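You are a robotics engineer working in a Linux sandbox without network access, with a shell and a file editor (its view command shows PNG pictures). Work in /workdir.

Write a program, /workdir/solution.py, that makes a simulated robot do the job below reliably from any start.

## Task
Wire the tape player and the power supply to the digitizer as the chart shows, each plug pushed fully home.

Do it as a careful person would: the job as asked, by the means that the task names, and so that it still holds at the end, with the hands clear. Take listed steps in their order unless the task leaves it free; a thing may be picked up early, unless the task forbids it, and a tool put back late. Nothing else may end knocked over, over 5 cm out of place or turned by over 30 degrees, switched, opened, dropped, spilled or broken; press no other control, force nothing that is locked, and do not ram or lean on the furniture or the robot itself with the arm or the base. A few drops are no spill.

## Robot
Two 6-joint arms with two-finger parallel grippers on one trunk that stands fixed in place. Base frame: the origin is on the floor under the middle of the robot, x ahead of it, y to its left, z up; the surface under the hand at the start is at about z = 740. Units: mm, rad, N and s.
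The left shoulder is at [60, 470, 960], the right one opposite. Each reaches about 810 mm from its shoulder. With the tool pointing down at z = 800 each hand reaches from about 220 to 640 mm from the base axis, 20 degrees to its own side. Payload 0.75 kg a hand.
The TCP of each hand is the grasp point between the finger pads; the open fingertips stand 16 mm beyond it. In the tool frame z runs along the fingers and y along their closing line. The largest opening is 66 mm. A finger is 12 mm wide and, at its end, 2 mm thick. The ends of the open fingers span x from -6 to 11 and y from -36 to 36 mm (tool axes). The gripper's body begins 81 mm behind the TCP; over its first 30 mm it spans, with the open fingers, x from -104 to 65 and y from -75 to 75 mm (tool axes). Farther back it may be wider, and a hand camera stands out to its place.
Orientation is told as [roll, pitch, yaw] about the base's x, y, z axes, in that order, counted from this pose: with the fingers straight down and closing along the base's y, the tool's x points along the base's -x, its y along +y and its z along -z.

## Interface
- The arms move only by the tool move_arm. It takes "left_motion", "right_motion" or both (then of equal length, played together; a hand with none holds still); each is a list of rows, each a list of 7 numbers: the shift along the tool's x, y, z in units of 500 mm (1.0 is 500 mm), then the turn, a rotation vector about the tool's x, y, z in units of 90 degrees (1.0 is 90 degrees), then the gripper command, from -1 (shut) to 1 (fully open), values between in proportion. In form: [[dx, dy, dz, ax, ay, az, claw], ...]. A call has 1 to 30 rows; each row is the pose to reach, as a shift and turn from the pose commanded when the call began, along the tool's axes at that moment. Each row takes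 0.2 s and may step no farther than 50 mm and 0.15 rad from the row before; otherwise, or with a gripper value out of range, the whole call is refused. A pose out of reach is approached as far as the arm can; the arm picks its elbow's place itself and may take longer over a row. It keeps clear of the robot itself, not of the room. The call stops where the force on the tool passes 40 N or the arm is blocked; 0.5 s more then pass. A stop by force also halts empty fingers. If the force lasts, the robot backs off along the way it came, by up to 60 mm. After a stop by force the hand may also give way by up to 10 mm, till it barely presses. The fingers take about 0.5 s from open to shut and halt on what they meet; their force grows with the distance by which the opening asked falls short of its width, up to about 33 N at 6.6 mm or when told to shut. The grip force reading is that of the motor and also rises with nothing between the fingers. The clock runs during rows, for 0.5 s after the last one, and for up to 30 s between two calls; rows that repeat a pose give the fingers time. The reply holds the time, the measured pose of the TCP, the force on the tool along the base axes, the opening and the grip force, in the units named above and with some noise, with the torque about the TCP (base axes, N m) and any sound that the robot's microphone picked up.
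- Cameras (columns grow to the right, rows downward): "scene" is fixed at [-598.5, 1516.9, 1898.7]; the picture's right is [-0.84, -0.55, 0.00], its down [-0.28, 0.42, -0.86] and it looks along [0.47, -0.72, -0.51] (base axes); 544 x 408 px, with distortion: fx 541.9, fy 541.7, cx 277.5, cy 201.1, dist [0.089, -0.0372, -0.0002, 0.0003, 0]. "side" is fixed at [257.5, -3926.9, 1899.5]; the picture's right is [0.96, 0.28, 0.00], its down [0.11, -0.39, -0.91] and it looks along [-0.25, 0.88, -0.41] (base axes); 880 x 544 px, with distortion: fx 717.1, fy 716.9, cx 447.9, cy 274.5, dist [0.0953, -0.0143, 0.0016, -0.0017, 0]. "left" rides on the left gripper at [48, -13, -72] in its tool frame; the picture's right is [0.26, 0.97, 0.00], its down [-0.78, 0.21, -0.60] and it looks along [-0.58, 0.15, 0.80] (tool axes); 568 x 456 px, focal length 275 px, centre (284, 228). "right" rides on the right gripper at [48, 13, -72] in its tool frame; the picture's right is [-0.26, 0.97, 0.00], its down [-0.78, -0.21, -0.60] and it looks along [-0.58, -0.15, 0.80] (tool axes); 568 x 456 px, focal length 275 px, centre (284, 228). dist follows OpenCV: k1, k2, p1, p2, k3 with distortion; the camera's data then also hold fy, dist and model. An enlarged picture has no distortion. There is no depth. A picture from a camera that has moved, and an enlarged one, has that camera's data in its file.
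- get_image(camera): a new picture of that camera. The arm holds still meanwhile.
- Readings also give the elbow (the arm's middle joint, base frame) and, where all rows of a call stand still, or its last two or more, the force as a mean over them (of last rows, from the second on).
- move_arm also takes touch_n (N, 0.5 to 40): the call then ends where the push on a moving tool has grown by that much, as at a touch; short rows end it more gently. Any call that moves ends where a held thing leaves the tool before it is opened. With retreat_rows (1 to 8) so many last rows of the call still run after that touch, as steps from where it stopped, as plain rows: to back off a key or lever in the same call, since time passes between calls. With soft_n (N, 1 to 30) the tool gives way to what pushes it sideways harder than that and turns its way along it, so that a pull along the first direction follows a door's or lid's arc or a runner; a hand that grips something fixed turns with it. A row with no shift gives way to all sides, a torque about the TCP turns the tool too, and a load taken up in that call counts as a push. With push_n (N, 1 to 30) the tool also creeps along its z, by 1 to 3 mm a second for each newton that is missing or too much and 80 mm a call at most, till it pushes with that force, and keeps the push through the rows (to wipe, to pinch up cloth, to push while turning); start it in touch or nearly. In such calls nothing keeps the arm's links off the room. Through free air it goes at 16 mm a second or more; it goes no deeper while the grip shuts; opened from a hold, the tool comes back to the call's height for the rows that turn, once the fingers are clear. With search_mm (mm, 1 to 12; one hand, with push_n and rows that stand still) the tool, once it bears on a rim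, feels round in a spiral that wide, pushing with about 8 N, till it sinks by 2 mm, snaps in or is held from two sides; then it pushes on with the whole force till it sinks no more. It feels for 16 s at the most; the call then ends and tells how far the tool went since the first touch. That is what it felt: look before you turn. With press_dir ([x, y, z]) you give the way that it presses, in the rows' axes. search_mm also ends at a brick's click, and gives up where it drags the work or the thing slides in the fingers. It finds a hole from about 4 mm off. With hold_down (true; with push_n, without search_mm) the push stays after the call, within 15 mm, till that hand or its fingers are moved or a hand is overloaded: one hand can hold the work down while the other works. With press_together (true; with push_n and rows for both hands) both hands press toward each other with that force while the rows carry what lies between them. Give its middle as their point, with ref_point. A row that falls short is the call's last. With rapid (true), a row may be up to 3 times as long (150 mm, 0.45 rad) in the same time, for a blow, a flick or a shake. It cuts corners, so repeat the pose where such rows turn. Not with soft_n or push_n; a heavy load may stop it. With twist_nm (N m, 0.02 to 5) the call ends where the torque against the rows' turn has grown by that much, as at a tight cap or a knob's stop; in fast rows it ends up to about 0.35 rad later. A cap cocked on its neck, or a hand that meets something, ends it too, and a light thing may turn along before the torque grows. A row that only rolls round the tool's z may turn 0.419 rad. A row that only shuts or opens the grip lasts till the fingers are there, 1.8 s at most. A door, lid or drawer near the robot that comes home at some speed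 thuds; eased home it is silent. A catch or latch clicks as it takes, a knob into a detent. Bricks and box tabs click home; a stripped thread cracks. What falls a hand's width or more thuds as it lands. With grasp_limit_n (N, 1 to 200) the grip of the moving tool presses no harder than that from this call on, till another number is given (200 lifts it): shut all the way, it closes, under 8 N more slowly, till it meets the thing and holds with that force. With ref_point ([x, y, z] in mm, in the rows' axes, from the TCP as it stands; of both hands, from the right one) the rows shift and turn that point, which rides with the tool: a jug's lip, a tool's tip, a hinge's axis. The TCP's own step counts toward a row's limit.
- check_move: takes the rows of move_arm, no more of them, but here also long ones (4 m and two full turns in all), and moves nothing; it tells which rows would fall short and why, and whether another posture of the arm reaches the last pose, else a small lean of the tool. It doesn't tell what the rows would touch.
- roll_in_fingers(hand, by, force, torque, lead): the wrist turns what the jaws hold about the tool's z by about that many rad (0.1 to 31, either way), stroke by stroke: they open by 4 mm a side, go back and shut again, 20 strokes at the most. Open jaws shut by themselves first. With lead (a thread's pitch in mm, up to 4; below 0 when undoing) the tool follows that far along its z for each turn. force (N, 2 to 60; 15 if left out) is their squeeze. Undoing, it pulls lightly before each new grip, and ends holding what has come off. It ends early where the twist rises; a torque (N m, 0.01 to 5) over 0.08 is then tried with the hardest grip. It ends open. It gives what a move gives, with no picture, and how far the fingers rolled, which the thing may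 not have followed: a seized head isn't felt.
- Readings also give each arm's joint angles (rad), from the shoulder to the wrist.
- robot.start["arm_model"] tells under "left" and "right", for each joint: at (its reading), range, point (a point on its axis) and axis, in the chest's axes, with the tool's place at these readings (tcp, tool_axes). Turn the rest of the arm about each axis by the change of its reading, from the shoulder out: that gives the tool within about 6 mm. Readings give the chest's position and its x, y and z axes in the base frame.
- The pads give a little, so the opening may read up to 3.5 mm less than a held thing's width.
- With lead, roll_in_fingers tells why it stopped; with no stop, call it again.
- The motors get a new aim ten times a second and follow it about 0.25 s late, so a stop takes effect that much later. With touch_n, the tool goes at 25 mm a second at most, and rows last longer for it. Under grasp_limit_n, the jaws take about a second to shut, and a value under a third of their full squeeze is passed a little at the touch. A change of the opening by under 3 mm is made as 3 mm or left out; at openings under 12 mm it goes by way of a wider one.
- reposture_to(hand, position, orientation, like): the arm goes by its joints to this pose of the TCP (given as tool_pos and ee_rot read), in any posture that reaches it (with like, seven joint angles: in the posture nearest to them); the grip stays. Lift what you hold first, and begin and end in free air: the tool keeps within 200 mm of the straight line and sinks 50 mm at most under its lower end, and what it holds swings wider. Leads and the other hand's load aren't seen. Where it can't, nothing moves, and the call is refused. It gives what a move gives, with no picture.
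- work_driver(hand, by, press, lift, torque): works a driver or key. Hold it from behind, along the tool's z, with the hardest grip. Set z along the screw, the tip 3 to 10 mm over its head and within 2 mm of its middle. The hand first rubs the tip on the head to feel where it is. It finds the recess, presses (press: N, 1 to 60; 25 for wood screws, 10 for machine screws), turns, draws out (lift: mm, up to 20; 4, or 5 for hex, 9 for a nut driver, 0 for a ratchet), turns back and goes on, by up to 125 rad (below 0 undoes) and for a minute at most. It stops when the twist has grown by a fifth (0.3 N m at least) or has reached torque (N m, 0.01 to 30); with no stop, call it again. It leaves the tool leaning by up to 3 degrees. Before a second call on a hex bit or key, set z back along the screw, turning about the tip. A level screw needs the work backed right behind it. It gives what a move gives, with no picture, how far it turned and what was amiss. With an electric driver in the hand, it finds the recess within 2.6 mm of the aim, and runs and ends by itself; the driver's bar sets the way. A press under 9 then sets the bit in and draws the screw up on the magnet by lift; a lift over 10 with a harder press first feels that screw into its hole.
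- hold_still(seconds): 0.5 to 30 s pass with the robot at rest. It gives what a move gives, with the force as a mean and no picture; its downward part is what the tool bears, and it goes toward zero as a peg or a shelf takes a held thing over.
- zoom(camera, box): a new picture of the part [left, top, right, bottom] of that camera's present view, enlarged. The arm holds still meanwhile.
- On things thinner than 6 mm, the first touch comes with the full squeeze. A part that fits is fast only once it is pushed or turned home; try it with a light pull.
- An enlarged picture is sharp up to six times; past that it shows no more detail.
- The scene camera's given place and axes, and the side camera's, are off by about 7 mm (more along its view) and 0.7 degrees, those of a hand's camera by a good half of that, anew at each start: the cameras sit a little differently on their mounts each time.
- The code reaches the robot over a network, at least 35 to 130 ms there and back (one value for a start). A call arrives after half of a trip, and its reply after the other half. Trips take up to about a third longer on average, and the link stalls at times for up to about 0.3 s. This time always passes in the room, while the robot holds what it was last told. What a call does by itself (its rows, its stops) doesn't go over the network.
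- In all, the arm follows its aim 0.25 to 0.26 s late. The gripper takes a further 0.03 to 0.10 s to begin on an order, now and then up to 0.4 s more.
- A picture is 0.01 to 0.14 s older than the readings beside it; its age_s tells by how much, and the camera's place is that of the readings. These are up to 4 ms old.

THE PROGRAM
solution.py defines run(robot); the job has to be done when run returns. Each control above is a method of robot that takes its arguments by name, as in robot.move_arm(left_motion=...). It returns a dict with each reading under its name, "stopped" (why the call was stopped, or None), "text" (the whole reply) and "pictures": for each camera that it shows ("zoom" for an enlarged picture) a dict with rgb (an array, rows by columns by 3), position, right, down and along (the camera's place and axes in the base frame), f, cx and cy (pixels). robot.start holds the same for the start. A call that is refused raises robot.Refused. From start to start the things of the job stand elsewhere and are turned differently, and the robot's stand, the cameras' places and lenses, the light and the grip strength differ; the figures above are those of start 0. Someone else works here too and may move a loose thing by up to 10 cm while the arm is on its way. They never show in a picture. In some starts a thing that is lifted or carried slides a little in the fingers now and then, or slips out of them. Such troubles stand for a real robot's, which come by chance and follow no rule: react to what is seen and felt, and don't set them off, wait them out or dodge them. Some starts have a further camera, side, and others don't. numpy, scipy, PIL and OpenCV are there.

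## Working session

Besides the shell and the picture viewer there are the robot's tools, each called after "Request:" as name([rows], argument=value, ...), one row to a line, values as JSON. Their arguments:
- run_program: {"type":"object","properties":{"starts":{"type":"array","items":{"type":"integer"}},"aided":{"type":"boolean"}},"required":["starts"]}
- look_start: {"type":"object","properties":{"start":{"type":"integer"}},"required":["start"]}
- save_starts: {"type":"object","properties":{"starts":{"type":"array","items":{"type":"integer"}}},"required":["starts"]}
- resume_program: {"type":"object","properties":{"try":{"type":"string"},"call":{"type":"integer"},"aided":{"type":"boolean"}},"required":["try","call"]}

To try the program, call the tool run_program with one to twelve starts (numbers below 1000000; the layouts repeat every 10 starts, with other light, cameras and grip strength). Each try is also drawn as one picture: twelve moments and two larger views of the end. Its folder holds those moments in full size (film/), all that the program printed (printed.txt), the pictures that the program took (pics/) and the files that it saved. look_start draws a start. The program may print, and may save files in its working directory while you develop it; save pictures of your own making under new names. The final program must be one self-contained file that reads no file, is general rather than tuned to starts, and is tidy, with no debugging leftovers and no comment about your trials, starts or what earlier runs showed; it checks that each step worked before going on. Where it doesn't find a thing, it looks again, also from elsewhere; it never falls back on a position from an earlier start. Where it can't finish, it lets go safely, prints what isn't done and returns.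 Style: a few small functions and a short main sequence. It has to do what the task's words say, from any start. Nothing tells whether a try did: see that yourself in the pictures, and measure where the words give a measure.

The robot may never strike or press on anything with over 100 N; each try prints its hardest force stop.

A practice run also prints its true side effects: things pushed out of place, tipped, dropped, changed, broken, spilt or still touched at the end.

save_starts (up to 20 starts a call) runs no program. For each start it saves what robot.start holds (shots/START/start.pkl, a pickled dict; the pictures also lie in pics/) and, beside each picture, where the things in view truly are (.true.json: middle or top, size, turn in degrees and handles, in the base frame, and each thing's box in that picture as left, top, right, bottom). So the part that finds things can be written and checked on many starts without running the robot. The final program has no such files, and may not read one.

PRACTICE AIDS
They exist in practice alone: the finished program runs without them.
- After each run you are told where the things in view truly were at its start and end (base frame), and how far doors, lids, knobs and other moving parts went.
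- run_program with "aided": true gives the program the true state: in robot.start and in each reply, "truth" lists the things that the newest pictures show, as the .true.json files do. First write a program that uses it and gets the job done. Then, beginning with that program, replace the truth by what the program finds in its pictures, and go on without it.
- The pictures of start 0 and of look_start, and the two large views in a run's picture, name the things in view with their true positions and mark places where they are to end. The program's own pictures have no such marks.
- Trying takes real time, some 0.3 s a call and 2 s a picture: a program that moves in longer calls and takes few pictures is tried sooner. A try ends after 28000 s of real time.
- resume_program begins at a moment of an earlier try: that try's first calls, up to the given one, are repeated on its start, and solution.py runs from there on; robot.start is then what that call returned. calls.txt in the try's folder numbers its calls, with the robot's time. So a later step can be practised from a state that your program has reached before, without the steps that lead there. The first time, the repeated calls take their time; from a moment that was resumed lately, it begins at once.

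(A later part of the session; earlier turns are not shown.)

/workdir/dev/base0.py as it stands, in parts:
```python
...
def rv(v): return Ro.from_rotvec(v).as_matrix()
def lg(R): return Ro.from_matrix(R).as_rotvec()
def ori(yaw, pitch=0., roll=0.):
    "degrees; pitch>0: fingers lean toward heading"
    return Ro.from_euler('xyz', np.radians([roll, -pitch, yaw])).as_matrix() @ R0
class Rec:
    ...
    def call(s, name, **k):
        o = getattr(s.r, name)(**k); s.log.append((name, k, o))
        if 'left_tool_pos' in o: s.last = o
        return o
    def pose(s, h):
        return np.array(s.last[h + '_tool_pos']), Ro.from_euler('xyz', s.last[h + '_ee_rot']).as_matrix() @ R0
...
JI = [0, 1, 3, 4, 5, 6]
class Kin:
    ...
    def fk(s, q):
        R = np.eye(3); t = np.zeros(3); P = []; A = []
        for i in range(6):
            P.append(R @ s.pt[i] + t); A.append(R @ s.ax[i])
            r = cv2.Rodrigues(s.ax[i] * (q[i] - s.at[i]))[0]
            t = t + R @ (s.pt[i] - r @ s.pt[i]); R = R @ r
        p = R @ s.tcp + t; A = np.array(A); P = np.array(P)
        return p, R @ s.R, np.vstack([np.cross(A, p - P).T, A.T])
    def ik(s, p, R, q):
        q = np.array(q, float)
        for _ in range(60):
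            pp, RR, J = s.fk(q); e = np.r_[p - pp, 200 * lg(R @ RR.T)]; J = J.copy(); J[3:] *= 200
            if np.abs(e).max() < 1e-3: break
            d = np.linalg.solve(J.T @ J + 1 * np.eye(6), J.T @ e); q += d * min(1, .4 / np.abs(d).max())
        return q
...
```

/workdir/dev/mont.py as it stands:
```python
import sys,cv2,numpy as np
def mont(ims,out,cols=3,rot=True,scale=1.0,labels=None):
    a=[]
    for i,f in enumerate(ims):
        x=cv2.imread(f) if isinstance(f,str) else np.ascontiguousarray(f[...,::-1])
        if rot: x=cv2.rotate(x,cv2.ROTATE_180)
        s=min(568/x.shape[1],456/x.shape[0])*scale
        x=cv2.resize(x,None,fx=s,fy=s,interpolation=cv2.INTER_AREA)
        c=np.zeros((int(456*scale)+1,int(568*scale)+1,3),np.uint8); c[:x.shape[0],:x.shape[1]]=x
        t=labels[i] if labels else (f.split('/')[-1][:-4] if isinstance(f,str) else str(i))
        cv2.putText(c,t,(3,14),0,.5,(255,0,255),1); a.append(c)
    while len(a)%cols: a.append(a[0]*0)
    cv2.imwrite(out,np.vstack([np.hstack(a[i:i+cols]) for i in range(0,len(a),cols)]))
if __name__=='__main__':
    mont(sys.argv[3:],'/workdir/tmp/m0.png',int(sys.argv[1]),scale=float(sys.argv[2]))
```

View /workdir/tmp/m0.png

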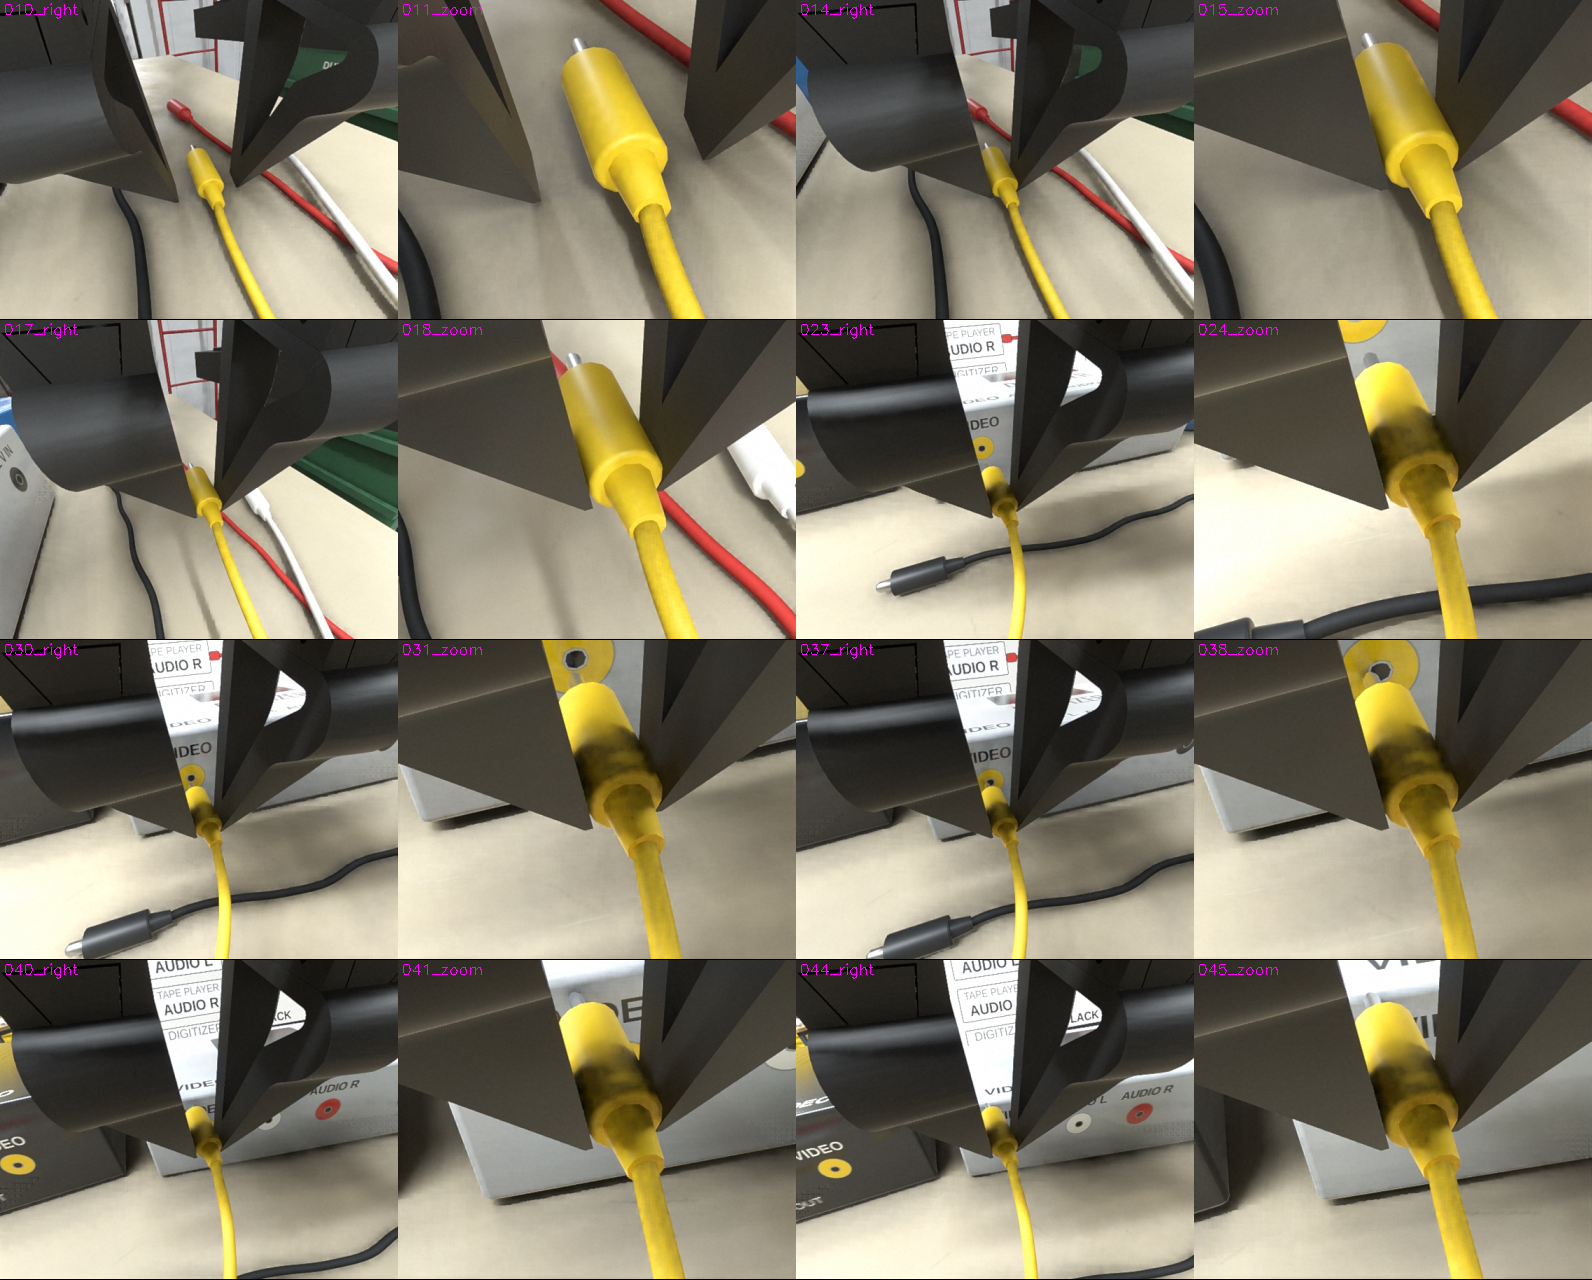

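```bash
cd /workdir; cat dev/base0.py > solution.py; cat >> solution.py <<'EOF'
def run(robot):
    import io, contextlib
    r = Rec(robot); h = 'right'; K = Kin(robot.start, h)
    def go(h, *a, **k):
        with contextlib.redirect_stdout(io.StringIO()): return r.go(h, *a, **k)
    go('left', [330, 450, 1000], ori(0))
    p0 = np.array([420., -80, 830]); R = ori(0, 25)
    go(h, p0, R); r.call('hold_still', seconds=20)
    q0 = K.ik(p0, R, K.at)
    def series(name, f, n=12):
        Q = []
        for i in range(n):
            o = f(i); Q.append(np.r_[1000 * (K.ik(*r.pose(h), q0) - K.ik(*r.cmd[h], q0)), o[h + '_force']])
        Q = np.array(Q); print(name, 'mean', Q.mean(0), 'std', Q.std(0)); print('    ', np.round(Q[:, 3:6].T).astype(int).tolist())
    series('zero', lambda i: go(h, p0, R, hold=2))
    series('0.001mm', lambda i: go(h, p0 + [.001 * (i % 2), 0, 0], R, hold=0))
    series('0.001mm hold', lambda i: go(h, p0 + [.001 * (i % 2), 0, 0], R, hold=5))
    series('0.1mm', lambda i: go(h, p0 + [.1 * (i % 2), 0, 0], R, hold=5))
    series('1mm', lambda i: go(h, p0 + [1 * (i % 2), 0, 0], R, hold=5))
    series('10mm', lambda i: go(h, p0 + [10 * (i % 2), 0, 0], R, hold=5))
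    series('rot 1mrad', lambda i: go(h, p0, R @ rv([0, 0, .001 * (i % 2)]), hold=5))
    series('rot 20mrad', lambda i: go(h, p0, R @ rv([0, 0, .02 * (i % 2)]), hold=5))
    series('zero', lambda i: go(h, p0, R, hold=2))
    def dither(i, amp=np.array([6, 40, 14, 8, 10, 10]) / 1e3, n=14):
        rows = []
        for k in range(n + 2):
            p, Rk, _ = K.fk(q0 + amp * max(0, 1 - k / n) * (-1) ** (k + i))
            rows.append([float(x) for x in np.r_[R.T @ (p - p0) / 500, lg(R.T @ Rk) / (np.pi / 2), 1]])
        return r.call('move_arm', right_motion=rows)
    series('dither', dither)
    for j in range(6):
        q = q0.copy(); q[j] += .1
        go(h, *K.fk(q)[:2], hold=0); s = [1000 * (K.ik(*r.pose(h), q0) - q)[j]]
        for i in range(4):
            r.call('hold_still', seconds=.5); s.append(1000 * (K.ik(*r.pose(h), q0) - q)[j])
        go(h, p0, R, hold=0); s.append(1000 * (K.ik(*r.pose(h), q0) - q0)[j])
        for i in range(4):
            r.call('hold_still', seconds=.5); s.append(1000 * (K.ik(*r.pose(h), q0) - q0)[j])
        print('step', j, np.array(s))
EOF
cat > dev/stiff.py <<'EOF'
exec(open('/workdir/dev/base0.py').read())
np.set_printoptions(precision=2, suppress=True, linewidth=220)
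D='/workdir/runs/003_start0/'
log=pickle.load(open(D+'log.pkl','rb')); cmds=pickle.load(open(D+'cmds.pkl','rb'))
K={h:Kin(log[0][2],h) for h in ('left','right')}
for h,(p,R),i in cmds[52:]:
    o=log[i][2]; q=np.array(o[h+'_joint angles'])[JI]
    pf,Rf,J=K[h].fk(q); qc=K[h].ik(p,R,q); W=np.r_[o[h+'_force'],np.array(o[h+'_ft_torque'])*1000]
    if h=='left': print(np.round(1000*(qc-q)),-J.T@W/1000,W[3:],q)
EOF
python3 dev/stiff.py
```

```text
[  3.  15. -10.  -8.  12.   1.] [ 0.99  0.62 -1.37 -0.33 -0.75 -0.06] [-190.  100.  -90.] [ 0.8   0.24  2.14 -1.26  0.62  1.96]
[-2.  9. -3. -6.  6.  5.] [ 0.2   1.03 -1.31 -0.37 -0.71 -0.05] [100. -90. 160.] [ 0.76  0.5   2.1  -1.6   0.57  2.32]
[-3. 10. -3. -2.  5. -2.] [ 0.65  0.35 -2.01 -0.41 -0.85  0.03] [ 140. -190.   80.] [ 0.74  0.51  2.07 -1.6   0.56  2.3 ]
[-4. 11. -5. -2.  5. -3.] [ 0.55  0.17 -2.3  -0.49 -0.77  0.03] [ 140. -120.   80.] [ 0.73  0.51  2.06 -1.6   0.56  2.29]
[-5. 10. -7. -2.  4. -5.] [ 0.34  0.42 -2.16 -0.45 -0.69  0.03] [  90. -100.   40.] [ 0.73  0.52  2.05 -1.6   0.55  2.28]
[-4. 14. -8.  0.  6. -5.] [ 0.44  0.17 -2.18 -0.41 -0.75  0.06] [ 170. -160.   70.] [ 0.72  0.52  2.04 -1.6   0.55  2.27]
[ -8.  12. -10.  -1.   8.  -8.] [-0.47 -0.19 -2.76 -0.55 -0.37  0.05] [ 150. -120.   70.] [ 0.71  0.53  2.04 -1.59  0.54  2.26]
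[-14.   8. -11. -14.  10.  -2.] [-1.13 -0.59 -4.3  -0.93 -0.14 -0.  ] [40.  0. 40.] [ 0.71  0.53  2.02 -1.58  0.53  2.24]
[-21.   9. -17. -15.   9.  -4.] [-2.19 -1.07 -5.62 -1.14  0.04  0.09] [200.   0.  60.] [ 0.71  0.54  2.02 -1.57  0.53  2.23]
[-29.   7. -20. -24.  11.  -0.] [-3.35 -1.76 -7.18 -1.47  0.41  0.07] [160.  10.  50.] [ 0.71  0.55  2.01 -1.56  0.52  2.22]
[-36.   1. -26. -26.  11.  -6.] [-4.09 -2.24 -8.85 -1.91  0.51 -0.  ] [160.  30. 150.] [ 0.71  0.56  2.   -1.55  0.52  2.21]
[-39.  -1. -28. -31.  14.  -4.] [-5.08 -2.52 -9.49 -2.    0.8   0.04] [200.  70. 130.] [ 0.7   0.56  2.   -1.54  0.51  2.2 ]
[-41.   4. -31. -29.  12.  -6.] [-4.78 -2.37 -9.18 -2.03  0.69 -0.06] [140.  70. 220.] [ 0.7   0.56  1.99 -1.54  0.51  2.19]
[-44.   2. -29. -29.  15.  -6.] [-6.09 -2.44 -8.65 -1.89  1.26 -0.04] [130.  90. 180.] [ 0.69  0.57  1.97 -1.53  0.5   2.17]
[  3. -21.   5.  -3.   9.  -2.] [-0.41 -1.02  1.91  0.39  0.97 -0.06] [-150.  180.  -40.] [ 0.8   0.51  2.14 -1.61  0.59  2.38]
[  3. -19. -11.  -5.  11.  -1.] [-0.44 -2.48 -2.21 -0.58  0.3   0.05] [-100.  -20. -170.] [ 0.8   0.18  2.1  -1.11  0.67  1.76]
```

Request:
run_program(starts=[0])

```text
start 0: the program crashed; ended at 197 s after 112 calls; force stops 0; side effects: none; picture: runs/007_start0/film.png
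truly, at the start (base frame, mm): yellow lead middle [413.0, 141.0, 743.0]; yellow plug middle [440.0, 354.0, 746.0], turned -7.0 degrees; yellow plug middle [384.0, -71.0, 746.0], turned 172.0 degrees; white lead middle [366.0, 146.0, 743.0]; white plug middle [393.0, 388.0, 746.0], turned -7.0 degrees; white plug middle [328.0, -94.0, 747.0], turned 173.0 degrees; red lead middle [339.0, 120.0, 743.0]; red plug middle [309.0, 402.0, 746.0], turned 11.0 degrees; red plug middle [369.0, -163.0, 746.0], turned 12.0 degrees; black lead middle [435.0, -137.0, 743.0]; black plug middle [423.0, 55.0, 746.0], turned -179.0 degrees; black plug middle [447.0, -328.0, 746.0], turned 174.0 degrees; digitizer middle [559.0, -66.0, 777.0], turned -88.0 degrees; power supply middle [576.0, -305.0, 777.0], turned -106.0 degrees
truly, at the end (base frame, mm): yellow lead middle [413.0, 141.0, 743.0]; yellow plug middle [440.0, 354.0, 746.0], turned -7.0 degrees; yellow plug middle [384.0, -71.0, 746.0], turned 172.0 degrees; white lead middle [366.0, 146.0, 743.0]; white plug middle [393.0, 388.0, 746.0], turned -7.0 degrees; white plug middle [328.0, -94.0, 747.0], turned 173.0 degrees; red lead middle [339.0, 120.0, 743.0]; red plug middle [309.0, 402.0, 746.0], turned 11.0 degrees; red plug middle [369.0, -163.0, 746.0], turned 12.0 degrees; black lead middle [435.0, -137.0, 743.0]; black plug middle [423.0, 55.0, 746.0], turned -179.0 degrees; digitizer middle [559.0, -66.0, 777.0], turned -88.0 degrees; power supply middle [576.0, -305.0, 777.0], turned -106.0 degrees; wiring chart middle [776.0, -153.0, 882.0], turned -89.0 degrees; tape player middle [619.0, 282.0, 785.0], turned -83.0 degrees
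.8 0.7 0.6 0.5 0.5]
     [[3, 2, 2, 2, 2, 2, 2, 2, 2, 1, 1, 1], [5, 8, 7, 7, 7, 7, 6, 6, 6, 6, 6, 5], [0, 1, 1, 1, 1, 1, 2, 2, 2, 2, 2, 2]]
0.1mm mean [ 3.3  1.4 -4.2  1.2  4.4  2.1 -0.4 -0.5  0.3] std [1.1 0.5 0.7 0.8 0.8 0.8 1.  1.7 0.7]
     [[1, 1, 2, 1, 1, 1, 1, 1, 1, 1, 1, 3], [5, 6, 6, 5, 4, 4, 4, 4, 4, 4, 3, 4], [3, 2, 1, 2, 2, 2, 3, 3, 2, 3, 3, 0]]
1mm mean [ 0.1  2.5 -3.5  1.9  4.1 -0.1 -0.9 -0.5  0.4] std [0.9 0.9 1.8 1.  0.9 1.3 1.  1.6 0.6]
     [[3, 2, 2, 1, 3, 2, 3, 2, 3, 0, 1, 1], [6, 4, 4, 3, 4, 4, 5, 4, 5, 3, 3, 3], [1, 2, -1, 2, -2, 1, -2, 1, -2, 1, -2, 0]]
10mm mean [-1.  -0.6 -2.   0.9  1.4 -1.  -1.1 -1.8  0.6] std [2.7 7.9 6.2 3.  3.  4.3 4.2 5.8 0.5]
     [[2, -4, 3, -2, 5, 1, 3, -1, 3, -3, 5, -1], [3, -3, 3, -2, 4, 2, 6, -1, 4, -3, 4, 1], [-3, 5, -3, 2, -7, -1, -4, 2, -3, 5, -8, 2]]
rot 1mrad mean [-2.2  8.6 -7.3  4.4  5.2 -5.5  2.2  2.6 -0.1] std [1.  0.8 2.2 0.4 1.8 2.  1.3 1.6 0.5]
     [[5, 5, 4, 4, 4, 5, 4, 5, 5, 4, 4, 3], [7, 7, 7, 5, 6, 6, 6, 5, 5, 4, 3, 1], [-8, -7, -6, -8, -7, -8, -2, -5, -4, -4, -3, -5]]
rot 20mrad mean [-0.4  6.6 -2.6  2.1  2.7  1.2  0.   0.2 -0.3] std [0.5 0.3 1.4 2.1 2.7 6.8 1.4 2.3 0.4]
     [[3, 1, 3, 4, 1, 0, -2, 3, 0, 6, 4, 3], [1, -2, 1, 0, -1, 3, 5, 3, 4, 5, 6, 7], [-4, 2, -1, 0, 11, 1, 12, -4, 8, -12, 7, -5]]
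zero mean [-0.4  4.8 -1.4  4.   0.2 -0.1  1.4  2.6 -0.4] std [0.5 0.4 0.8 1.3 0.7 1.2 0.6 1.1 0.6]
     [[2, 2, 2, 5, 5, 5, 5, 5, 5, 5, 5, 5], [2, 1, 1, 0, 0, 0, 0, 0, 0, 0, 0, -1], [2, 2, 2, -1, -1, -1, -1, -1, -1, -1, -1, -1]]
Traceback (most recent call last):
  File "solution.py", line 108, in run
    series('dither', dither)
    ~~~~~~^^^^^^^^^^^^^^^^^^
  File "solution.py", line 91, in series
    o = f(i); Q.append(np.r_[1000 * (K.ik(*r.pose(h), q0) - K.ik(*r.cmd[h], q0)), o[h + '_force']])
  File "solution.py", line 107, in dither
    return r.call('move_arm', right_motion=rows)
           ~~~~~~^^^^^^^^^^^^^^^^^^^^^^^^^^^^^^^
  File "solution.py", line 16, in call
    o = getattr(s.r, name)(**k); s.log.append((name, k, o))
Refused: row 2 steps farther than a row can; nothing moved
```

```bash
cd /workdir; df -h . | tail -1; head -8 runs/007_start0/printed.txt | cut -c1-170; python3 - <<'EOF'
import pickle
log=pickle.load(open('runs/005_start0/log.pkl','rb'))
for n,k,o in log[1:]:
    ex=[l for l in o['text'].split('\n') if not l.startswith(('left_','right_','chest','clock','taken')) and 'allow a turn' not in l]
    if ex and n=='move_arm': print(n,len(k.get('right_motion',[])),ex)
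EOF
```

```text
/dev/vda        252G  1.8G   80G   3% /
zero mean [ 4.3 -4.1 -2.9  1.3  4.5  1.5 -0.9 -1.4  1.1] std [0.3 0.9 0.7 0.8 0.9 1.2 0.4 0.6 0.6]
     [[2, 2, 2, 2, 2, 1, 1, 1, 1, 0, 0, 0], [5, 5, 5, 5, 5, 3, 3, 3, 6, 5, 5, 5], [0, 0, 0, 0, 0, 2, 2, 2, 2, 3, 3, 3]]
0.001mm mean [ 4.2 -2.8 -3.6  2.7  5.7  0.5 -0.6 -1.2  1.1] std [0.3 0.3 0.5 1.  0.8 1.2 0.4 0.5 0.5]
     [[0, 0, 3, 3, 3, 3, 3, 3, 3, 3, 3, 3], [6, 6, 7, 7, 7, 7, 5, 5, 5, 5, 5, 5], [3, 3, 1, 1, 1, 1, -1, -1, -1, 0, 0, -1]]
0.001mm hold mean [ 4.8 -0.2 -4.9  1.9  6.4  1.3 -0.2 -0.8  0.7] std [0.2 0.8 0.4 0.5 0.8 0.7 0.6 0.5 0.5]
     [[3, 2, 2, 2, 2, 2, 2, 2, 2, 1, 1, 1], [5, 8, 7, 7, 7, 7, 6, 6, 6, 6, 6, 5], [0, 1, 1, 1, 1, 1, 2, 2, 2, 2, 2, 2]]
0.1mm mean [ 3.3  1.4 -4.2  1.2  4.4  2.1 -0.4 -0.5  0.3] std [1.1 0.5 0.7 0.8 0.8 0.8 1.  1.7 0.7]
     [[1, 1, 2, 1, 1, 1, 1, 1, 1, 1, 1, 3], [5, 6, 6, 5, 4, 4, 4, 4, 4, 4, 3, 4], [3, 2, 1, 2, 2, 2, 3, 3, 2, 3, 3, 0]]
move_arm 5 ['right hand out of reach, approached as far as the arm can: row 4 (row 4: the arm would meet the other arm; short by 17.0 mm and 0.052 rad)']
move_arm 3 ['right hand out of reach, approached as far as the arm can: row 1 (row 1: the arm would meet the other arm; short by 21.0 mm and 0.035 rad)']
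move_arm 2 ['right hand out of reach, approached as far as the arm can: row 1 (row 1: the arm would meet the other arm; short by 18.0 mm and 0.087 rad)']
move_arm 3 ['stops so far: 1, the hardest at 43 N', 'stopped in row 3 (right hand): the force on the tool passed its limit at 43 N (the readings are from after the stop); the commanded pose is now the measured one']
move_arm 5 ['stops so far: 1, the hardest at 43 N']
move_arm 6 ['stops so far: 1, the hardest at 43 N']
move_arm 0 ['stops so far: 1, the hardest at 43 N']
move_arm 15 ['stops so far: 1, the hardest at 43 N']
move_arm 5 ['stops so far: 2, the hardest at 43 N', 'stopped in row 5 (right hand): the force on the tool passed its limit at 40 N (the readings are from after the stop) (hand on the other arm); the commanded pose is now the measured one']
move_arm 5 ['stops so far: 3, the hardest at 43 N', 'stopped in row 5 (right hand): the force on the tool passed its limit at 40 N (the readings are from after the stop) (hand on the other arm); the commanded pose is now the measured one']
move_arm 8 ['stops so far: 3, the hardest at 43 N']
move_arm 11 ['stops so far: 3, the hardest at 43 N']
move_arm 12 ['stops so far: 3, the hardest at 43 N']
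move_arm 2 ['stops so far: 3, the hardest at 43 N']
```

```bash
mkdir -p /workdir/src; cd /workdir; cat > src/a_base.py <<'EOF'
"""Wire the tape player and the power supply to the digitizer as the chart shows.

The arms first calibrate their joints and cameras on the boxes. Each plug is then found,
gripped, measured in the fingers, lined up with its jack by eye, pushed home and checked.
Lengths are in mm, angles in rad, and poses are 4 x 4 matrices in the base frame.
"""
import itertools

import cv2
import numpy as np
from scipy.spatial.transform import Rotation

DEG = np.pi / 180
UP = np.array([0., 0., 1.])


class Trouble(Exception):
    """A step did not work and has to be done over."""


# ---------------------------------------------------------------- poses

def pose(position=(0, 0, 0), turn=(0, 0, 0)):
    """The pose with this position and rotation vector."""
    T = np.eye(4)
    T[:3, :3], T[:3, 3] = cv2.Rodrigues(np.array(turn, float))[0], position
    return T


def pose_of_axes(position, axes):
    return pose(position, Rotation.from_matrix(np.transpose(axes)).as_rotvec())


def inv(T):
    return np.linalg.inv(T)


def carry(T, points):
    return points @ T[:3, :3].T + T[:3, 3]


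def twist(T):
    """Position and rotation vector of a pose, as six numbers."""
    return np.r_[T[:3, 3], Rotation.from_matrix(T[:3, :3]).as_rotvec()]


def moved(T, step):
    """The pose after a shift and turn along its own axes."""
    return T @ pose(step[:3], step[3:])


def adjoint(T):
    """Maps small steps along the axes of T to the frame that T is given in."""
    R = T[:3, :3]
    return np.block([[R, np.cross(T[:3, 3], R.T).T], [0 * R, R]])


def level(position, yaw):
    """An upright frame whose x axis has this heading."""
    return pose(position, UP * yaw)


def heading(v):
    return np.arctan2(v[1], v[0])


def wrap(angle):
    return (angle + np.pi) % (2 * np.pi) - np.pi


def unit(v):
    return v / np.maximum(np.linalg.norm(v, axis=-1, keepdims=True), 1e-9)


def hand(position, yaw, pitch=0., roll=0.):
    """A tool pose: fingers down, leaning by pitch toward the heading yaw."""
    return level(position, yaw) @ pose(turn=(roll, 0, 0)) @ pose(turn=(0, np.pi - pitch, 0))


def raised(T, dz):
    return pose(UP * dz) @ T


def spread(mm, degrees):
    """Standard deviations for the six numbers of a twist."""
    return np.r_[np.ones(3) * mm, np.ones(3) * degrees * DEG]


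# ---------------------------------------------------------------- arms

JOINTS = [0, 1, 3, 4, 5, 6]
CAMERA_LAG_ROWS = 2
OPENING = 66.


class Arm:
    """One arm with its calibration: true joint angle = reading + offset."""

    def __init__(self, robot, side):
        start, model = robot.start, robot.start["arm_model"][side]
        chest = np.array(start["chest position"])
        self.robot, self.side, self.reply = robot, side, start
        self.home = np.array(model["at"])[JOINTS]
        self.limits = np.array(model["range"])[JOINTS]
        self.points = np.array(model["point"])[JOINTS] + chest
        self.axes = unit(np.array(model["axis"])[JOINTS])
        self.home_tool = pose_of_axes(model["tcp"] + chest, model["tool_axes"])
        self.shoulder = self.points[1]
        self.offset = np.zeros(6)
        self.sent = self.tool_reading()
        self.given_mount = inv(self.sent) @ camera_reading(start["pictures"][side])
        self.mount = self.given_mount
        self.opening = OPENING

    def chain(self, q):
        """Tool pose, a point on each joint's axis, and the Jacobian in the tool's axes."""
        T, points, axes = np.eye(4), [], []
        for point, axis, angle in zip(self.points, self.axes, q - self.home):
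            points.append(carry(T, point))
            axes.append(T[:3, :3] @ axis)
            joint = pose(turn=axis * angle)
            joint[:3, 3] = point - joint[:3, :3] @ point
            T = T @ joint
        T = T @ self.home_tool
        points, axes, R = np.array(points), np.array(axes), T[:3, :3]
        return T, points, np.hstack([np.cross(axes, T[:3, 3] - points) @ R, axes @ R]).T

    def tool_at(self, q):
        return self.chain(q)[0]

    def solve(self, target, q=None):
        """Joint angles for a tool pose, with the elbow up; None if it is out of reach."""
        if q is None:
            azimuth = heading(target[:3, 3] - 200 * target[:3, 2] - self.shoulder)
            here = heading(self.home_tool[:3, 3] - self.shoulder)
            roll = wrap(heading(np.cross(target[:3, 1], UP)) - azimuth)
            q = np.array([self.home[0] + self.axes[0, 2] * wrap(azimuth - here), .4, 1.5, 0, 1.1,
                          roll * np.sign(self.axes[5, 2])])
        scale = np.array([1, 1, 1, 200, 200, 200])
        for _ in range(40):
            T, _, J = self.chain(q)
            error, J = twist(inv(T) @ target) * scale, J * scale[:, None]
            if np.abs(error).max() < .01:
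                return q
            step = np.linalg.solve(J.T @ J + 4 * np.eye(6), J.T @ error)
            q = q + step * min(1, .4 / np.abs(step).max())
        return None

    def read(self, name):
        return np.array(self.reply[f"{self.side}_{name}"])

    def tool_reading(self):
        turn = Rotation.from_euler("xyz", self.read("ee_rot")).as_rotvec()
        return pose(self.read("tool_pos"), turn) @ pose(turn=(0, np.pi, 0))

    def joint_readings(self):
        """The joint readings, freed of their rounding by the finer reading of the tool."""
        rounded = self.read("joint angles")[JOINTS]
        T, _, J = self.chain(rounded)
        J = J / spread(.1, .05)[:, None]
        error = twist(inv(T) @ self.tool_reading()) / spread(.1, .05)
        return rounded + np.linalg.solve(J.T @ J + np.eye(6) / .0005 ** 2, J.T @ error)

    def joints(self):
        return self.joint_readings() + self.offset

    def tool(self):
        return self.tool_at(self.joints())

    def rows(self, targets):
        claw = 2 * self.opening / OPENING - 1
        units = np.r_[[500] * 3, [np.pi / 2] * 3]
        return [np.r_[twist(inv(self.sent) @ T) / units, claw].tolist() for T in targets]

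    def send(self, targets, **options):
        """Command these poses, given as the readings tell them. False if the arm fell short."""
        for i in range(0, len(targets), 30):
            part = targets[i:i + 30]
            self.reply = self.robot.move_arm(**{f"{self.side}_motion": self.rows(part)}, **options)
            if self.reply["stopped"] or "out of reach" in self.reply["text"]:
                self.sent = self.tool_reading()
                return False
            self.sent = part[-1]
        return True

    def line(self, start, end, stride):
        """Poses along a straight line, turned the way round that the wrist allows."""
        def yaw(T):
            azimuth = heading(T[:3, 3] - 200 * T[:3, 2] - self.shoulder)
            return azimuth + wrap(heading(np.cross(T[:3, 1], UP)) - azimuth)
        swing, shift = yaw(end) - yaw(start), end[:3, 3] - start[:3, 3]
        lean = twist(inv(pose(turn=UP * swing) @ start) @ end)[3:]
        n = int(1 + max(np.linalg.norm(shift) / stride, (abs(swing) + np.linalg.norm(lean)) / .14))
        first = pose(-start[:3, 3]) @ start
        return [level(start[:3, 3] + t * shift, t * swing) @ first @ pose(turn=t * lean)
                for t in np.arange(1, n + 1) / n]

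    def go(self, *targets, stride=40., settle=CAMERA_LAG_ROWS, **options):
        """Move in straight lines through these tool poses."""
        path = [self.sent]
        for target in targets:
            q = self.solve(target)
            if q is None:
                raise Trouble(f"the {self.side} arm can't reach")
            path += self.line(path[-1], self.tool_at(q - self.offset), stride)
        return self.send(path[1:] + path[-1:] * settle, **options)

    def look(self, box=None):
        """A picture from the hand's camera, enlarged if a box is given."""
        if box is None:
            picture = self.robot.get_image(camera=self.side)["pictures"][self.side]
        else:
            picture = self.robot.zoom(camera=self.side, box=[int(v) for v in box])["pictures"]["zoom"]
        return View(self, picture)


def camera_reading(picture):
    return pose_of_axes(picture["position"], [picture[k] for k in ("right", "down", "along")])
EOF
cat > src/b_vision.py <<'EOF'


# ---------------------------------------------------------------- pictures

# One finger as convex pieces: x, y outward from its pad, z, in the tool frame.
FINGER = [[(x * half, y, z) for x in (-1, 1) for half, thick, z in piece for y in (0, thick)]
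          for piece in ([(4, 3, 16), (19, 17, -30)], [(19, 17, -30), (24, 34, -45), (24, 34, -62)])]


class View:
    """A picture of a hand camera with the joint readings at which it was taken."""

    def __init__(self, arm, picture):
        self.arm, self.rgb, self.f = arm, picture["rgb"], picture["f"]
        self.centre = np.array([picture["cx"], picture["cy"]]) - .5
        self.size = np.array(self.rgb.shape[1::-1])
        self.width = float(arm.read("grip_width"))
        self.q = arm.joint_readings()
        q = arm.solve(camera_reading(picture) @ inv(arm.given_mount), self.q)
        if q is not None and np.abs(q - self.q).max() > .004:
            self.q = q
        lab = cv2.cvtColor(self.rgb.astype(np.float32) / 255, cv2.COLOR_RGB2Lab)
        self.lab = cv2.GaussianBlur(lab, (0, 0), .8)
        self.clear = self.finger_free(1.5)

    def tool(self):
        return self.arm.tool_at(self.q + self.arm.offset)

    def camera(self):
        return self.tool() @ self.arm.mount

    def pixels(self, points):
        """Pixels of points that are given in the camera's frame."""
        return self.centre + self.f * points[..., :2] / np.maximum(points[..., 2:], 1.)

    def project(self, points):
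        return self.pixels(carry(inv(self.camera()), points))

    def on_level(self, pixels, z):
        """Where the rays through these pixels meet the height z."""
        camera = self.camera()
        rays = np.insert((pixels - self.centre) / self.f, 2, 1, axis=-1) @ camera[:3, :3].T
        return camera[:3, 3] + rays * (camera[2, 3] - z) / np.maximum(-rays[..., 2:], 1e-3)

    def cover(self, solids):
        """Mask of what these convex solids, given in the camera's frame, hide."""
        mask = np.zeros(self.rgb.shape[:2], np.uint8)
        for points in solids:
            hull = cv2.convexHull(np.clip(self.pixels(points), -2e4, 2e4).astype(np.int32))
            cv2.fillConvexPoly(mask, hull, 1)
        return mask

    def finger_free(self, margin):
        fingers = [carry(inv(self.arm.mount), (np.array(piece) + (0, self.width / 2, 0)) * (1, side, 1))
                   for piece in FINGER for side in (-1, 1)]
        distance = cv2.distanceTransform(1 - self.cover(fingers), cv2.DIST_L2, 3)
        return (distance > margin * self.f / 90).astype(np.uint8)


def sample(image, pixels, how=cv2.INTER_LINEAR):
    """Values of an image at these pixels; zero outside of it."""
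    grid = pixels.reshape(len(pixels), -1, 2).astype(np.float32)
    return cv2.remap(image, grid, None, how).reshape(pixels.shape[:-1] + image.shape[2:])


def find_edges(view, pixels, normals, reach):
    """For each pixel, how far along its normal the best edge lies, and how steep that is."""
    steps = np.arange(-np.ceil(reach) - 1, np.ceil(reach) + 1.1, .5)
    beside = np.array([-1.2, 0, 1.2])[:, None] * (normals[:, None, ::-1] * (1, -1))
    grid = (pixels[:, None] + steps[:, None] * normals[:, None])[:, :, None] + beside[:, None]
    profile = sample(view.lab, np.clip(grid, 0, view.size - 1)).mean(axis=2)
    slope = np.linalg.norm(profile[:, 2:] - profile[:, :-2], axis=2)
    peak = (slope[:, 1:-1] >= slope[:, :-2]) & (slope[:, 1:-1] >= slope[:, 2:])
    k = np.argmax(np.sqrt(slope[:, 1:-1]) * peak * np.exp(-(steps[2:-2] / reach) ** 2), axis=1)
    left, top, right = (slope[np.arange(len(k)), k + i] for i in range(3))
    fine = np.clip(.25 * (right - left) / np.maximum(2 * top - left - right, 1e-6), -.25, .25)
    return steps[k + 2] + fine, top * peak.any(axis=1)


class Fit:
    """The pose of a thing in a view, from the edges of its outline.

    outline(eye) gives the edge points that show from there, with their directions and how
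    true each is (mm). The pose stays near the guess by the standard deviations in play.
    """

    def __init__(self, view, outline, guess, play, reach, clear=None):
        clear = view.clear if clear is None else clear
        first = inv(view.camera()) @ guess
        self.view, self.relative = view, first
        self.info, self.count, self.quality = np.zeros((6, 6)), 0, 0.
        blur = max(1., view.f / 500)
        for width in np.geomspace(max(reach, 2 * blur), 2 * blur, 7).tolist() + [2 * blur] * 2:
            points, tangents, slack = outline(inv(self.relative)[:3, 3])
            seen = carry(self.relative, points)
            keep = (seen[:, 2] > 30) & (np.abs(view.pixels(seen) - view.size / 2) < view.size / 2 - 4).all(axis=1)
            if keep.sum() > 5:
                keep &= sample(clear, view.pixels(seen), cv2.INTER_NEAREST) > 0
            if keep.sum() <= 5:
                self.info, self.count, self.quality = np.zeros((6, 6)), 0, 0.
                return
            points, tangents, slack, seen = points[keep], tangents[keep], slack[keep], seen[keep]
            pixels, scale = view.pixels(seen), view.f / seen[:, 2]
            along = unit(view.pixels(carry(self.relative, points + .1 * tangents)) - pixels)
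            normals = along[:, ::-1] * (1, -1)
            offset, steep = find_edges(view, pixels, normals, width)
            push = np.c_[normals, -(normals * seen[:, :2]).sum(axis=1) / seen[:, 2]] * scale[:, None]
            push = push @ self.relative[:3, :3]
            J = np.hstack([push, np.cross(points, push)])
            noise = np.hypot(.4 * blur, slack * scale)
            step, tolerance = np.zeros(6), np.maximum(noise, width / 4)
            pull = twist(inv(self.relative) @ first) / play ** 2
            for _ in range(4):
                miss = (offset - J @ step) / tolerance
                weight = np.clip(steep - 1, 0, 3) / 3 / (1 + miss ** 2) ** 2 / noise ** 2
                self.info = J.T @ (J * weight[:, None])
                step = np.linalg.solve(self.info + np.diag(play ** -2.), J.T @ (weight * offset) + pull)
            self.relative = moved(self.relative, step)
            self.good = (np.abs(offset - J @ step) < 1.6 * noise) & (steep > 1.5)
            self.points, self.count, self.quality = points, int(self.good.sum()), self.good.mean()

    def pose(self):
        return self.view.camera() @ self.relative

    def whitener(self, floor):
        """W such that W @ twist is the error in standard deviations, with at least this floor."""
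        info = self.info - self.info @ np.linalg.solve(self.info + np.diag(floor ** -2.), self.info)
        values, vectors = np.linalg.eigh(info * np.outer(floor, floor))
        return np.sqrt(np.maximum(values, 0))[:, None] * vectors.T / floor


def tints(rgb):
    """How red, yellow and blue each pixel is, whatever its brightness."""
    r, g, b = np.moveaxis(rgb.astype(np.float32), -1, 0)
    total = r + g + b + 30
    return {"red": (r - np.maximum(g, b)) / total, "yellow": (np.minimum(r, g) - b) / total,
            "blue": (b - r) / total}
EOF
cat > src/c_boxes.py <<'EOF'


# ---------------------------------------------------------------- the boxes

JACK_HEIGHT, JACK_RADIUS, FEET = 45., 9.3, 6.


def segment(a, b, normals, slack, spacing=6.):
    """Rows of point, direction, the normals of the faces on both sides, and slack."""
    a, b = np.array(a, float), np.array(b, float)
    n = max(2, int(np.linalg.norm(b - a) / spacing))
    return [np.r_[a + (b - a) * (i + .5) / n, unit(b - a), normals[0], normals[1], slack] for i in range(n)]


class Box:
    """A device. Its frame lies on the table under the middle of its front, x pointing into it."""

    def __init__(self, name, size, jacks, panel=None):
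        self.name, self.jacks, self.frame = name, jacks, None
        self.width, self.depth, self.height = size
        front, top, left = (-1, 0, 0), (0, 0, 1), (0, 1, 0)
        x0, x1, y, z = .5, self.depth - .5, self.width / 2 - .5, self.height - .5
        rows = segment((x0, -y, z), (x0, y, z), (front, top), .7)
        rows += segment((x1, -y, z), (x1, y, z), (top, top), .7)
        rows += segment((x0, -y, FEET), (x0, y, FEET), (front, front), 1.5, 12)
        for s in (-1, 1):
            side = np.multiply(left, s)
            rows += segment((x0, s * y, z), (x1, s * y, z), (side, top), .7)
            rows += segment((x0, s * y, FEET), (x0, s * y, z), (side, front), .7)
        if panel:
            normal, corners = panel
            for a, b in zip(corners, np.roll(corners, 1, axis=0)):
                rows += segment(a + .08 * (b - a), b - .08 * (b - a), (normal, normal), .2, 5)
        for y, a in itertools.product(jacks.values(), np.arange(28) * np.pi / 14):
            rim = (0, y + JACK_RADIUS * np.cos(a), JACK_HEIGHT + JACK_RADIUS * np.sin(a))
            rows.append(np.r_[rim, 0, -np.sin(a), np.cos(a), front, front, .1])
        self.edges = np.array(rows)

    def outline(self, eye):
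        rays = unit(eye - self.edges[:, :3])
        facing = np.maximum((rays * self.edges[:, 6:9]).sum(axis=1), (rays * self.edges[:, 9:12]).sum(axis=1))
        edges = self.edges[facing > .15]
        return edges[:, :3], edges[:, 3:6], edges[:, 12]

    def jack(self, colour):
        return self.frame @ pose((0, self.jacks[colour], JACK_HEIGHT))

    def corners(self):
        half = self.width / 2
        return carry(self.frame, np.array(list(itertools.product((0, self.depth), (-half, half), (0, self.height)))))

    def distance(self, points):
        """How far these points are outside the box."""
        half = np.array([self.depth, self.width, self.height]) / 2
        beyond = np.abs(carry(inv(self.frame), points) - half * (1, 0, 1)) - half
        return np.linalg.norm(np.maximum(beyond, 0), axis=-1) + np.minimum(beyond.max(axis=-1), 0)


def make_boxes():
    label = np.array([(0, y, z) for y, z in ((50, 25), (151, 25), (151, 65), (50, 65))])
    display = np.array([(x, y, 75) for x, y in ((74, -48), (126.5, -48), (126.5, 48), (74, 48))])
    return (Box("tape player", (360, 250, 90), {"red": -30, "white": -75, "yellow": -120}, ((-1, 0, 0), label)),
            Box("digitizer", (240, 140, 75), {"yellow": 75, "white": 30, "red": -15, "black": -80}, (UP, display)),
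            Box("power supply", (110, 140, 75), {"black": 0}))


def find_discs(view, colour, z):
    """Places of the round patches of this colour that have the size of a jack."""
    mask = (cv2.GaussianBlur(tints(view.rgb)[colour], (0, 0), .7) > .17).astype(np.uint8)
    for contour in cv2.findContours(mask, cv2.RETR_EXTERNAL, cv2.CHAIN_APPROX_NONE)[0]:
        if len(contour) < 14:
            continue
        centre, axes, _ = cv2.fitEllipse(contour)
        place = view.on_level(np.array(centre), z)
        expected = 2 * JACK_RADIUS * view.f / carry(inv(view.camera()), place)[2]
        if .55 < max(axes) / expected < 1.6 and cv2.contourArea(contour) > .7 * axes[0] * axes[1]:
            yield place


def spot_by_jacks(view, boxes, table):
    """Fits of the boxes whose red and yellow jacks show in a view; needs no calibration."""
    fits, eye = {}, view.camera()[:3, 3]
    reds, yellows = (list(find_discs(view, colour, table + JACK_HEIGHT)) for colour in ("red", "yellow"))
    for red, yellow, box in itertools.product(reds, yellows, boxes):
        span = box.jacks["red"] - box.jacks["yellow"]
        scale = abs(span) / np.linalg.norm(red - yellow)
        middle, yaw = eye + scale * ((red + yellow) / 2 - eye), heading((red - yellow) / span) - np.pi / 2
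        if not .8 < scale < 1.25 or np.cos(yaw - heading(middle - eye)) < .3:
            continue
        to_frame = pose((0, -box.jacks["white"], -JACK_HEIGHT))
        tilt = np.cross((red - yellow) / span, np.cross(middle - eye, (red - yellow) / span))
        for swing in np.array([0, -4, 4, -8, 8]) * DEG:
            axis = unit(np.cross(middle - eye, red - yellow))
            guess = pose(middle, axis * swing) @ level((0, 0, 0), yaw) @ to_frame
            fit = Fit(view, box.outline, guess, spread(15, 5), view.f / 35)
            if fit.quality > .55 and fit.count > max(70, fits[box].count if box in fits else 0):
                fits[box] = fit
    return fits


def calibrate(arms, sightings, table):
    """Adjust joint offsets, camera mounts, box frames and the table's height to all sightings."""
    boxes = list({box: 0 for box, _ in sightings})
    arm_play = np.r_[np.array([1, 1, 1, 1.5, 1.5, 2]) * DEG, spread(2.5, .3)]
    prior = np.r_[np.tile(arm_play ** -2, 2), 1e-2, np.tile([1e-5, 1e-5, 1e-1], len(boxes))]
    whiteners = [fit.whitener(spread(.4, .1)) for _, fit in sightings]
    for tolerance in (1e3, 100, 30, 10, 5, 3, 3, 3, 3):
        state = [np.r_[arm.offset, twist(inv(arm.given_mount) @ arm.mount)] for arm in arms]
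        H, g = np.diag(prior), -prior * np.r_[np.ravel(state), table - TABLE, np.zeros(3 * len(boxes))]
        misses = []
        for (box, fit), W in zip(sightings, whiteners):
            arm, J = fit.view.arm, np.zeros((6, len(prior)))
            a, b = 12 * arms.index(arm), 25 + 3 * boxes.index(box)
            J[:, a:a + 6] = adjoint(inv(arm.mount @ fit.relative)) @ arm.chain(fit.view.q + arm.offset)[2]
            J[:, a + 6:a + 12] = adjoint(inv(fit.relative))
            J[2, 24] = J[0, b] = J[1, b + 1] = J[5, b + 2] = -1
            error, J = W @ twist(inv(fit.pose()) @ box.frame), W @ J
            weight = 1 / (1 + error @ error / tolerance ** 2)
            H, g = H + weight * J.T @ J, g + weight * J.T @ error
            misses.append(np.linalg.norm(error))
        step = np.linalg.solve(H, g)
        table += step[24]
        for arm, part in zip(arms, step[:24].reshape(2, 12)):
            arm.offset, arm.mount = arm.offset + part[:6], moved(arm.mount, part[6:])
        for box, (x, y, yaw) in zip(boxes, step[25:].reshape(-1, 3)):
            box.frame = box.frame @ level((x, y, table - box.frame[2, 3]), yaw)
    return table, np.array(misses), np.linalg.inv(H)


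def upright(T, z):
    return level((T[0, 3], T[1, 3], z), heading(T[:3, 0]))


TABLE = 740.
EOF
cat > dev/off.py <<'EOF'
"offline helpers: load the program and logged views"
import glob,pickle,sys,types,os,time
sys.path.insert(0,'/workdir/dev')
exec('\n'.join(open(f).read() for f in sorted(glob.glob('/workdir/src/*.py'))))
from mont import mont
np.set_printoptions(precision=2,suppress=True,linewidth=200)
def load(D):
    D=D if '/' in D else glob.glob(f'/workdir/runs/{D}_*')[0]
    log=pickle.load(open(D+'/log.pkl','rb')); rob=types.SimpleNamespace(start=log[0][2])
    arms=[Arm(rob,s) for s in ('left','right')]; V=[]
    for i,(n,k,o,*rest) in enumerate(log[1:]):
        if 'left_tool_pos' in o:
            for a in arms: a.reply=o
        if n in('get_image','zoom') and k['camera'] in ('left','right'):
            a=arms[k['camera']=='right']; v=View(a,list(o['pictures'].values())[0]); v.i=i+1; v.truth=o.get('truth'); v.zoom=n=='zoom'; v.tag=rest; V.append(v)
    return log,arms,V
def draw(v,fits=(),mask=True,s=2):
    im=cv2.resize(v.rgb,None,fx=s,fy=s,interpolation=cv2.INTER_CUBIC)
    if mask: cv2.drawContours(im,cv2.findContours(cv2.resize(v.clear,None,fx=s,fy=s),cv2.RETR_LIST,cv2.CHAIN_APPROX_NONE)[0],-1,(0,255,255),1)
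    for f in fits:
        if not f.count: continue
        for p,g in zip(v.pixels(carry(f.relative,f.points)),f.good): cv2.circle(im,tuple(np.round((p+.5)*s*4-2).astype(int)),6,(0,255,0) if g else (255,0,255),-1,cv2.LINE_AA,2)
    return im
EOF
cat > dev/t1.py <<'EOF'
exec(open('/workdir/dev/off.py').read())
log,arms,V=load('003'); V=V[:48]; boxes=make_boxes(); S=[]; t=time.time()
for v in V:
    f=spot_by_jacks(v,boxes[:2],740.); S+=f.items(); v.fits=list(f.values())
    for b,x in f.items():
        if b.frame is None: b.frame=upright(x.pose(),740.)
print([[(x.count,round(x.quality,2)) for x in v.fits] for v in V],time.time()-t)
table,miss,C=calibrate(arms,S,740.); print(table,miss)
for a in arms: print(a.offset/DEG,twist(inv(a.given_mount)@a.mount)/spread(1,1))
print(np.sqrt(np.diag(C))[:12]/np.r_[[DEG]*6,spread(1,1)])
for b in boxes[:2]: print(carry(b.frame,np.array([b.depth/2,0,0])),heading(b.frame[:3,0])/DEG)
for v in V: v.clear=v.finger_free(0)
mont([draw(v,v.fits) for v in V[::8]],'/workdir/tmp/m0.png',3)
EOF
python3 dev/t1.py 2>&1 | sed 's/np.float64//g'
```

```text
[[], [(257, (0.93))], [(256, (0.9))], [], [(276, (0.92))], [(193, (0.89))], [(255, (0.93))], [(213, (0.93))], [], [(261, (0.89))], [(237, (0.91))], [], [], [(215, (0.86))], [(250, (0.94))], [], [], [(196, (0.9))], [], [(251, (0.87))], [], [(234, (0.89))], [(193, (0.86))], [(254, (0.92))], [(217, (0.96))], [(206, (0.88))], [(287, (0.96))], [(198, (0.99))], [(198, (0.97))], [(293, (0.98))], [(202, (0.91))], [(199, (0.93))], [(245, (0.95))], [(237, (0.94))], [(298, (0.96))], [(174, (0.76))], [(286, (0.97))], [(226, (0.89))], [(224, (0.91))], [], [], [(177, (0.98))], [(231, (0.91))], [(268, (0.96))], [(212, (0.95))], [], [], [(257, (0.97))]] 2.279717206954956
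739.4952646868035 [1.99 2.54 3.53 3.02 1.42 1.65 2.52 2.67 4.06 4.01 1.65 2.01 1.49 1.82 2.53 0.98 1.6  1.48 2.38 1.13 1.27 0.5  1.59 1.67 1.92 2.18 2.47 1.08 4.06 1.77 1.51 2.31 2.15 1.26 0.87]
[-0.06  0.39 -0.63 -0.57  1.41 -0.09] [-0.26 -2.12  0.69  0.09  0.02  0.02]
[ 0.66  0.06 -0.08 -1.02 -0.23 -2.32] [ 2.51 -0.16 -0.68  0.48  0.16  0.01]
[0.09 0.1  0.15 0.05 0.11 0.31 0.56 0.59 0.5  0.05 0.18 0.24]
[617.58 283.13 739.5 ] 6.950292136924734
[557.88 -65.27 739.5 ] 1.980946793225887
```

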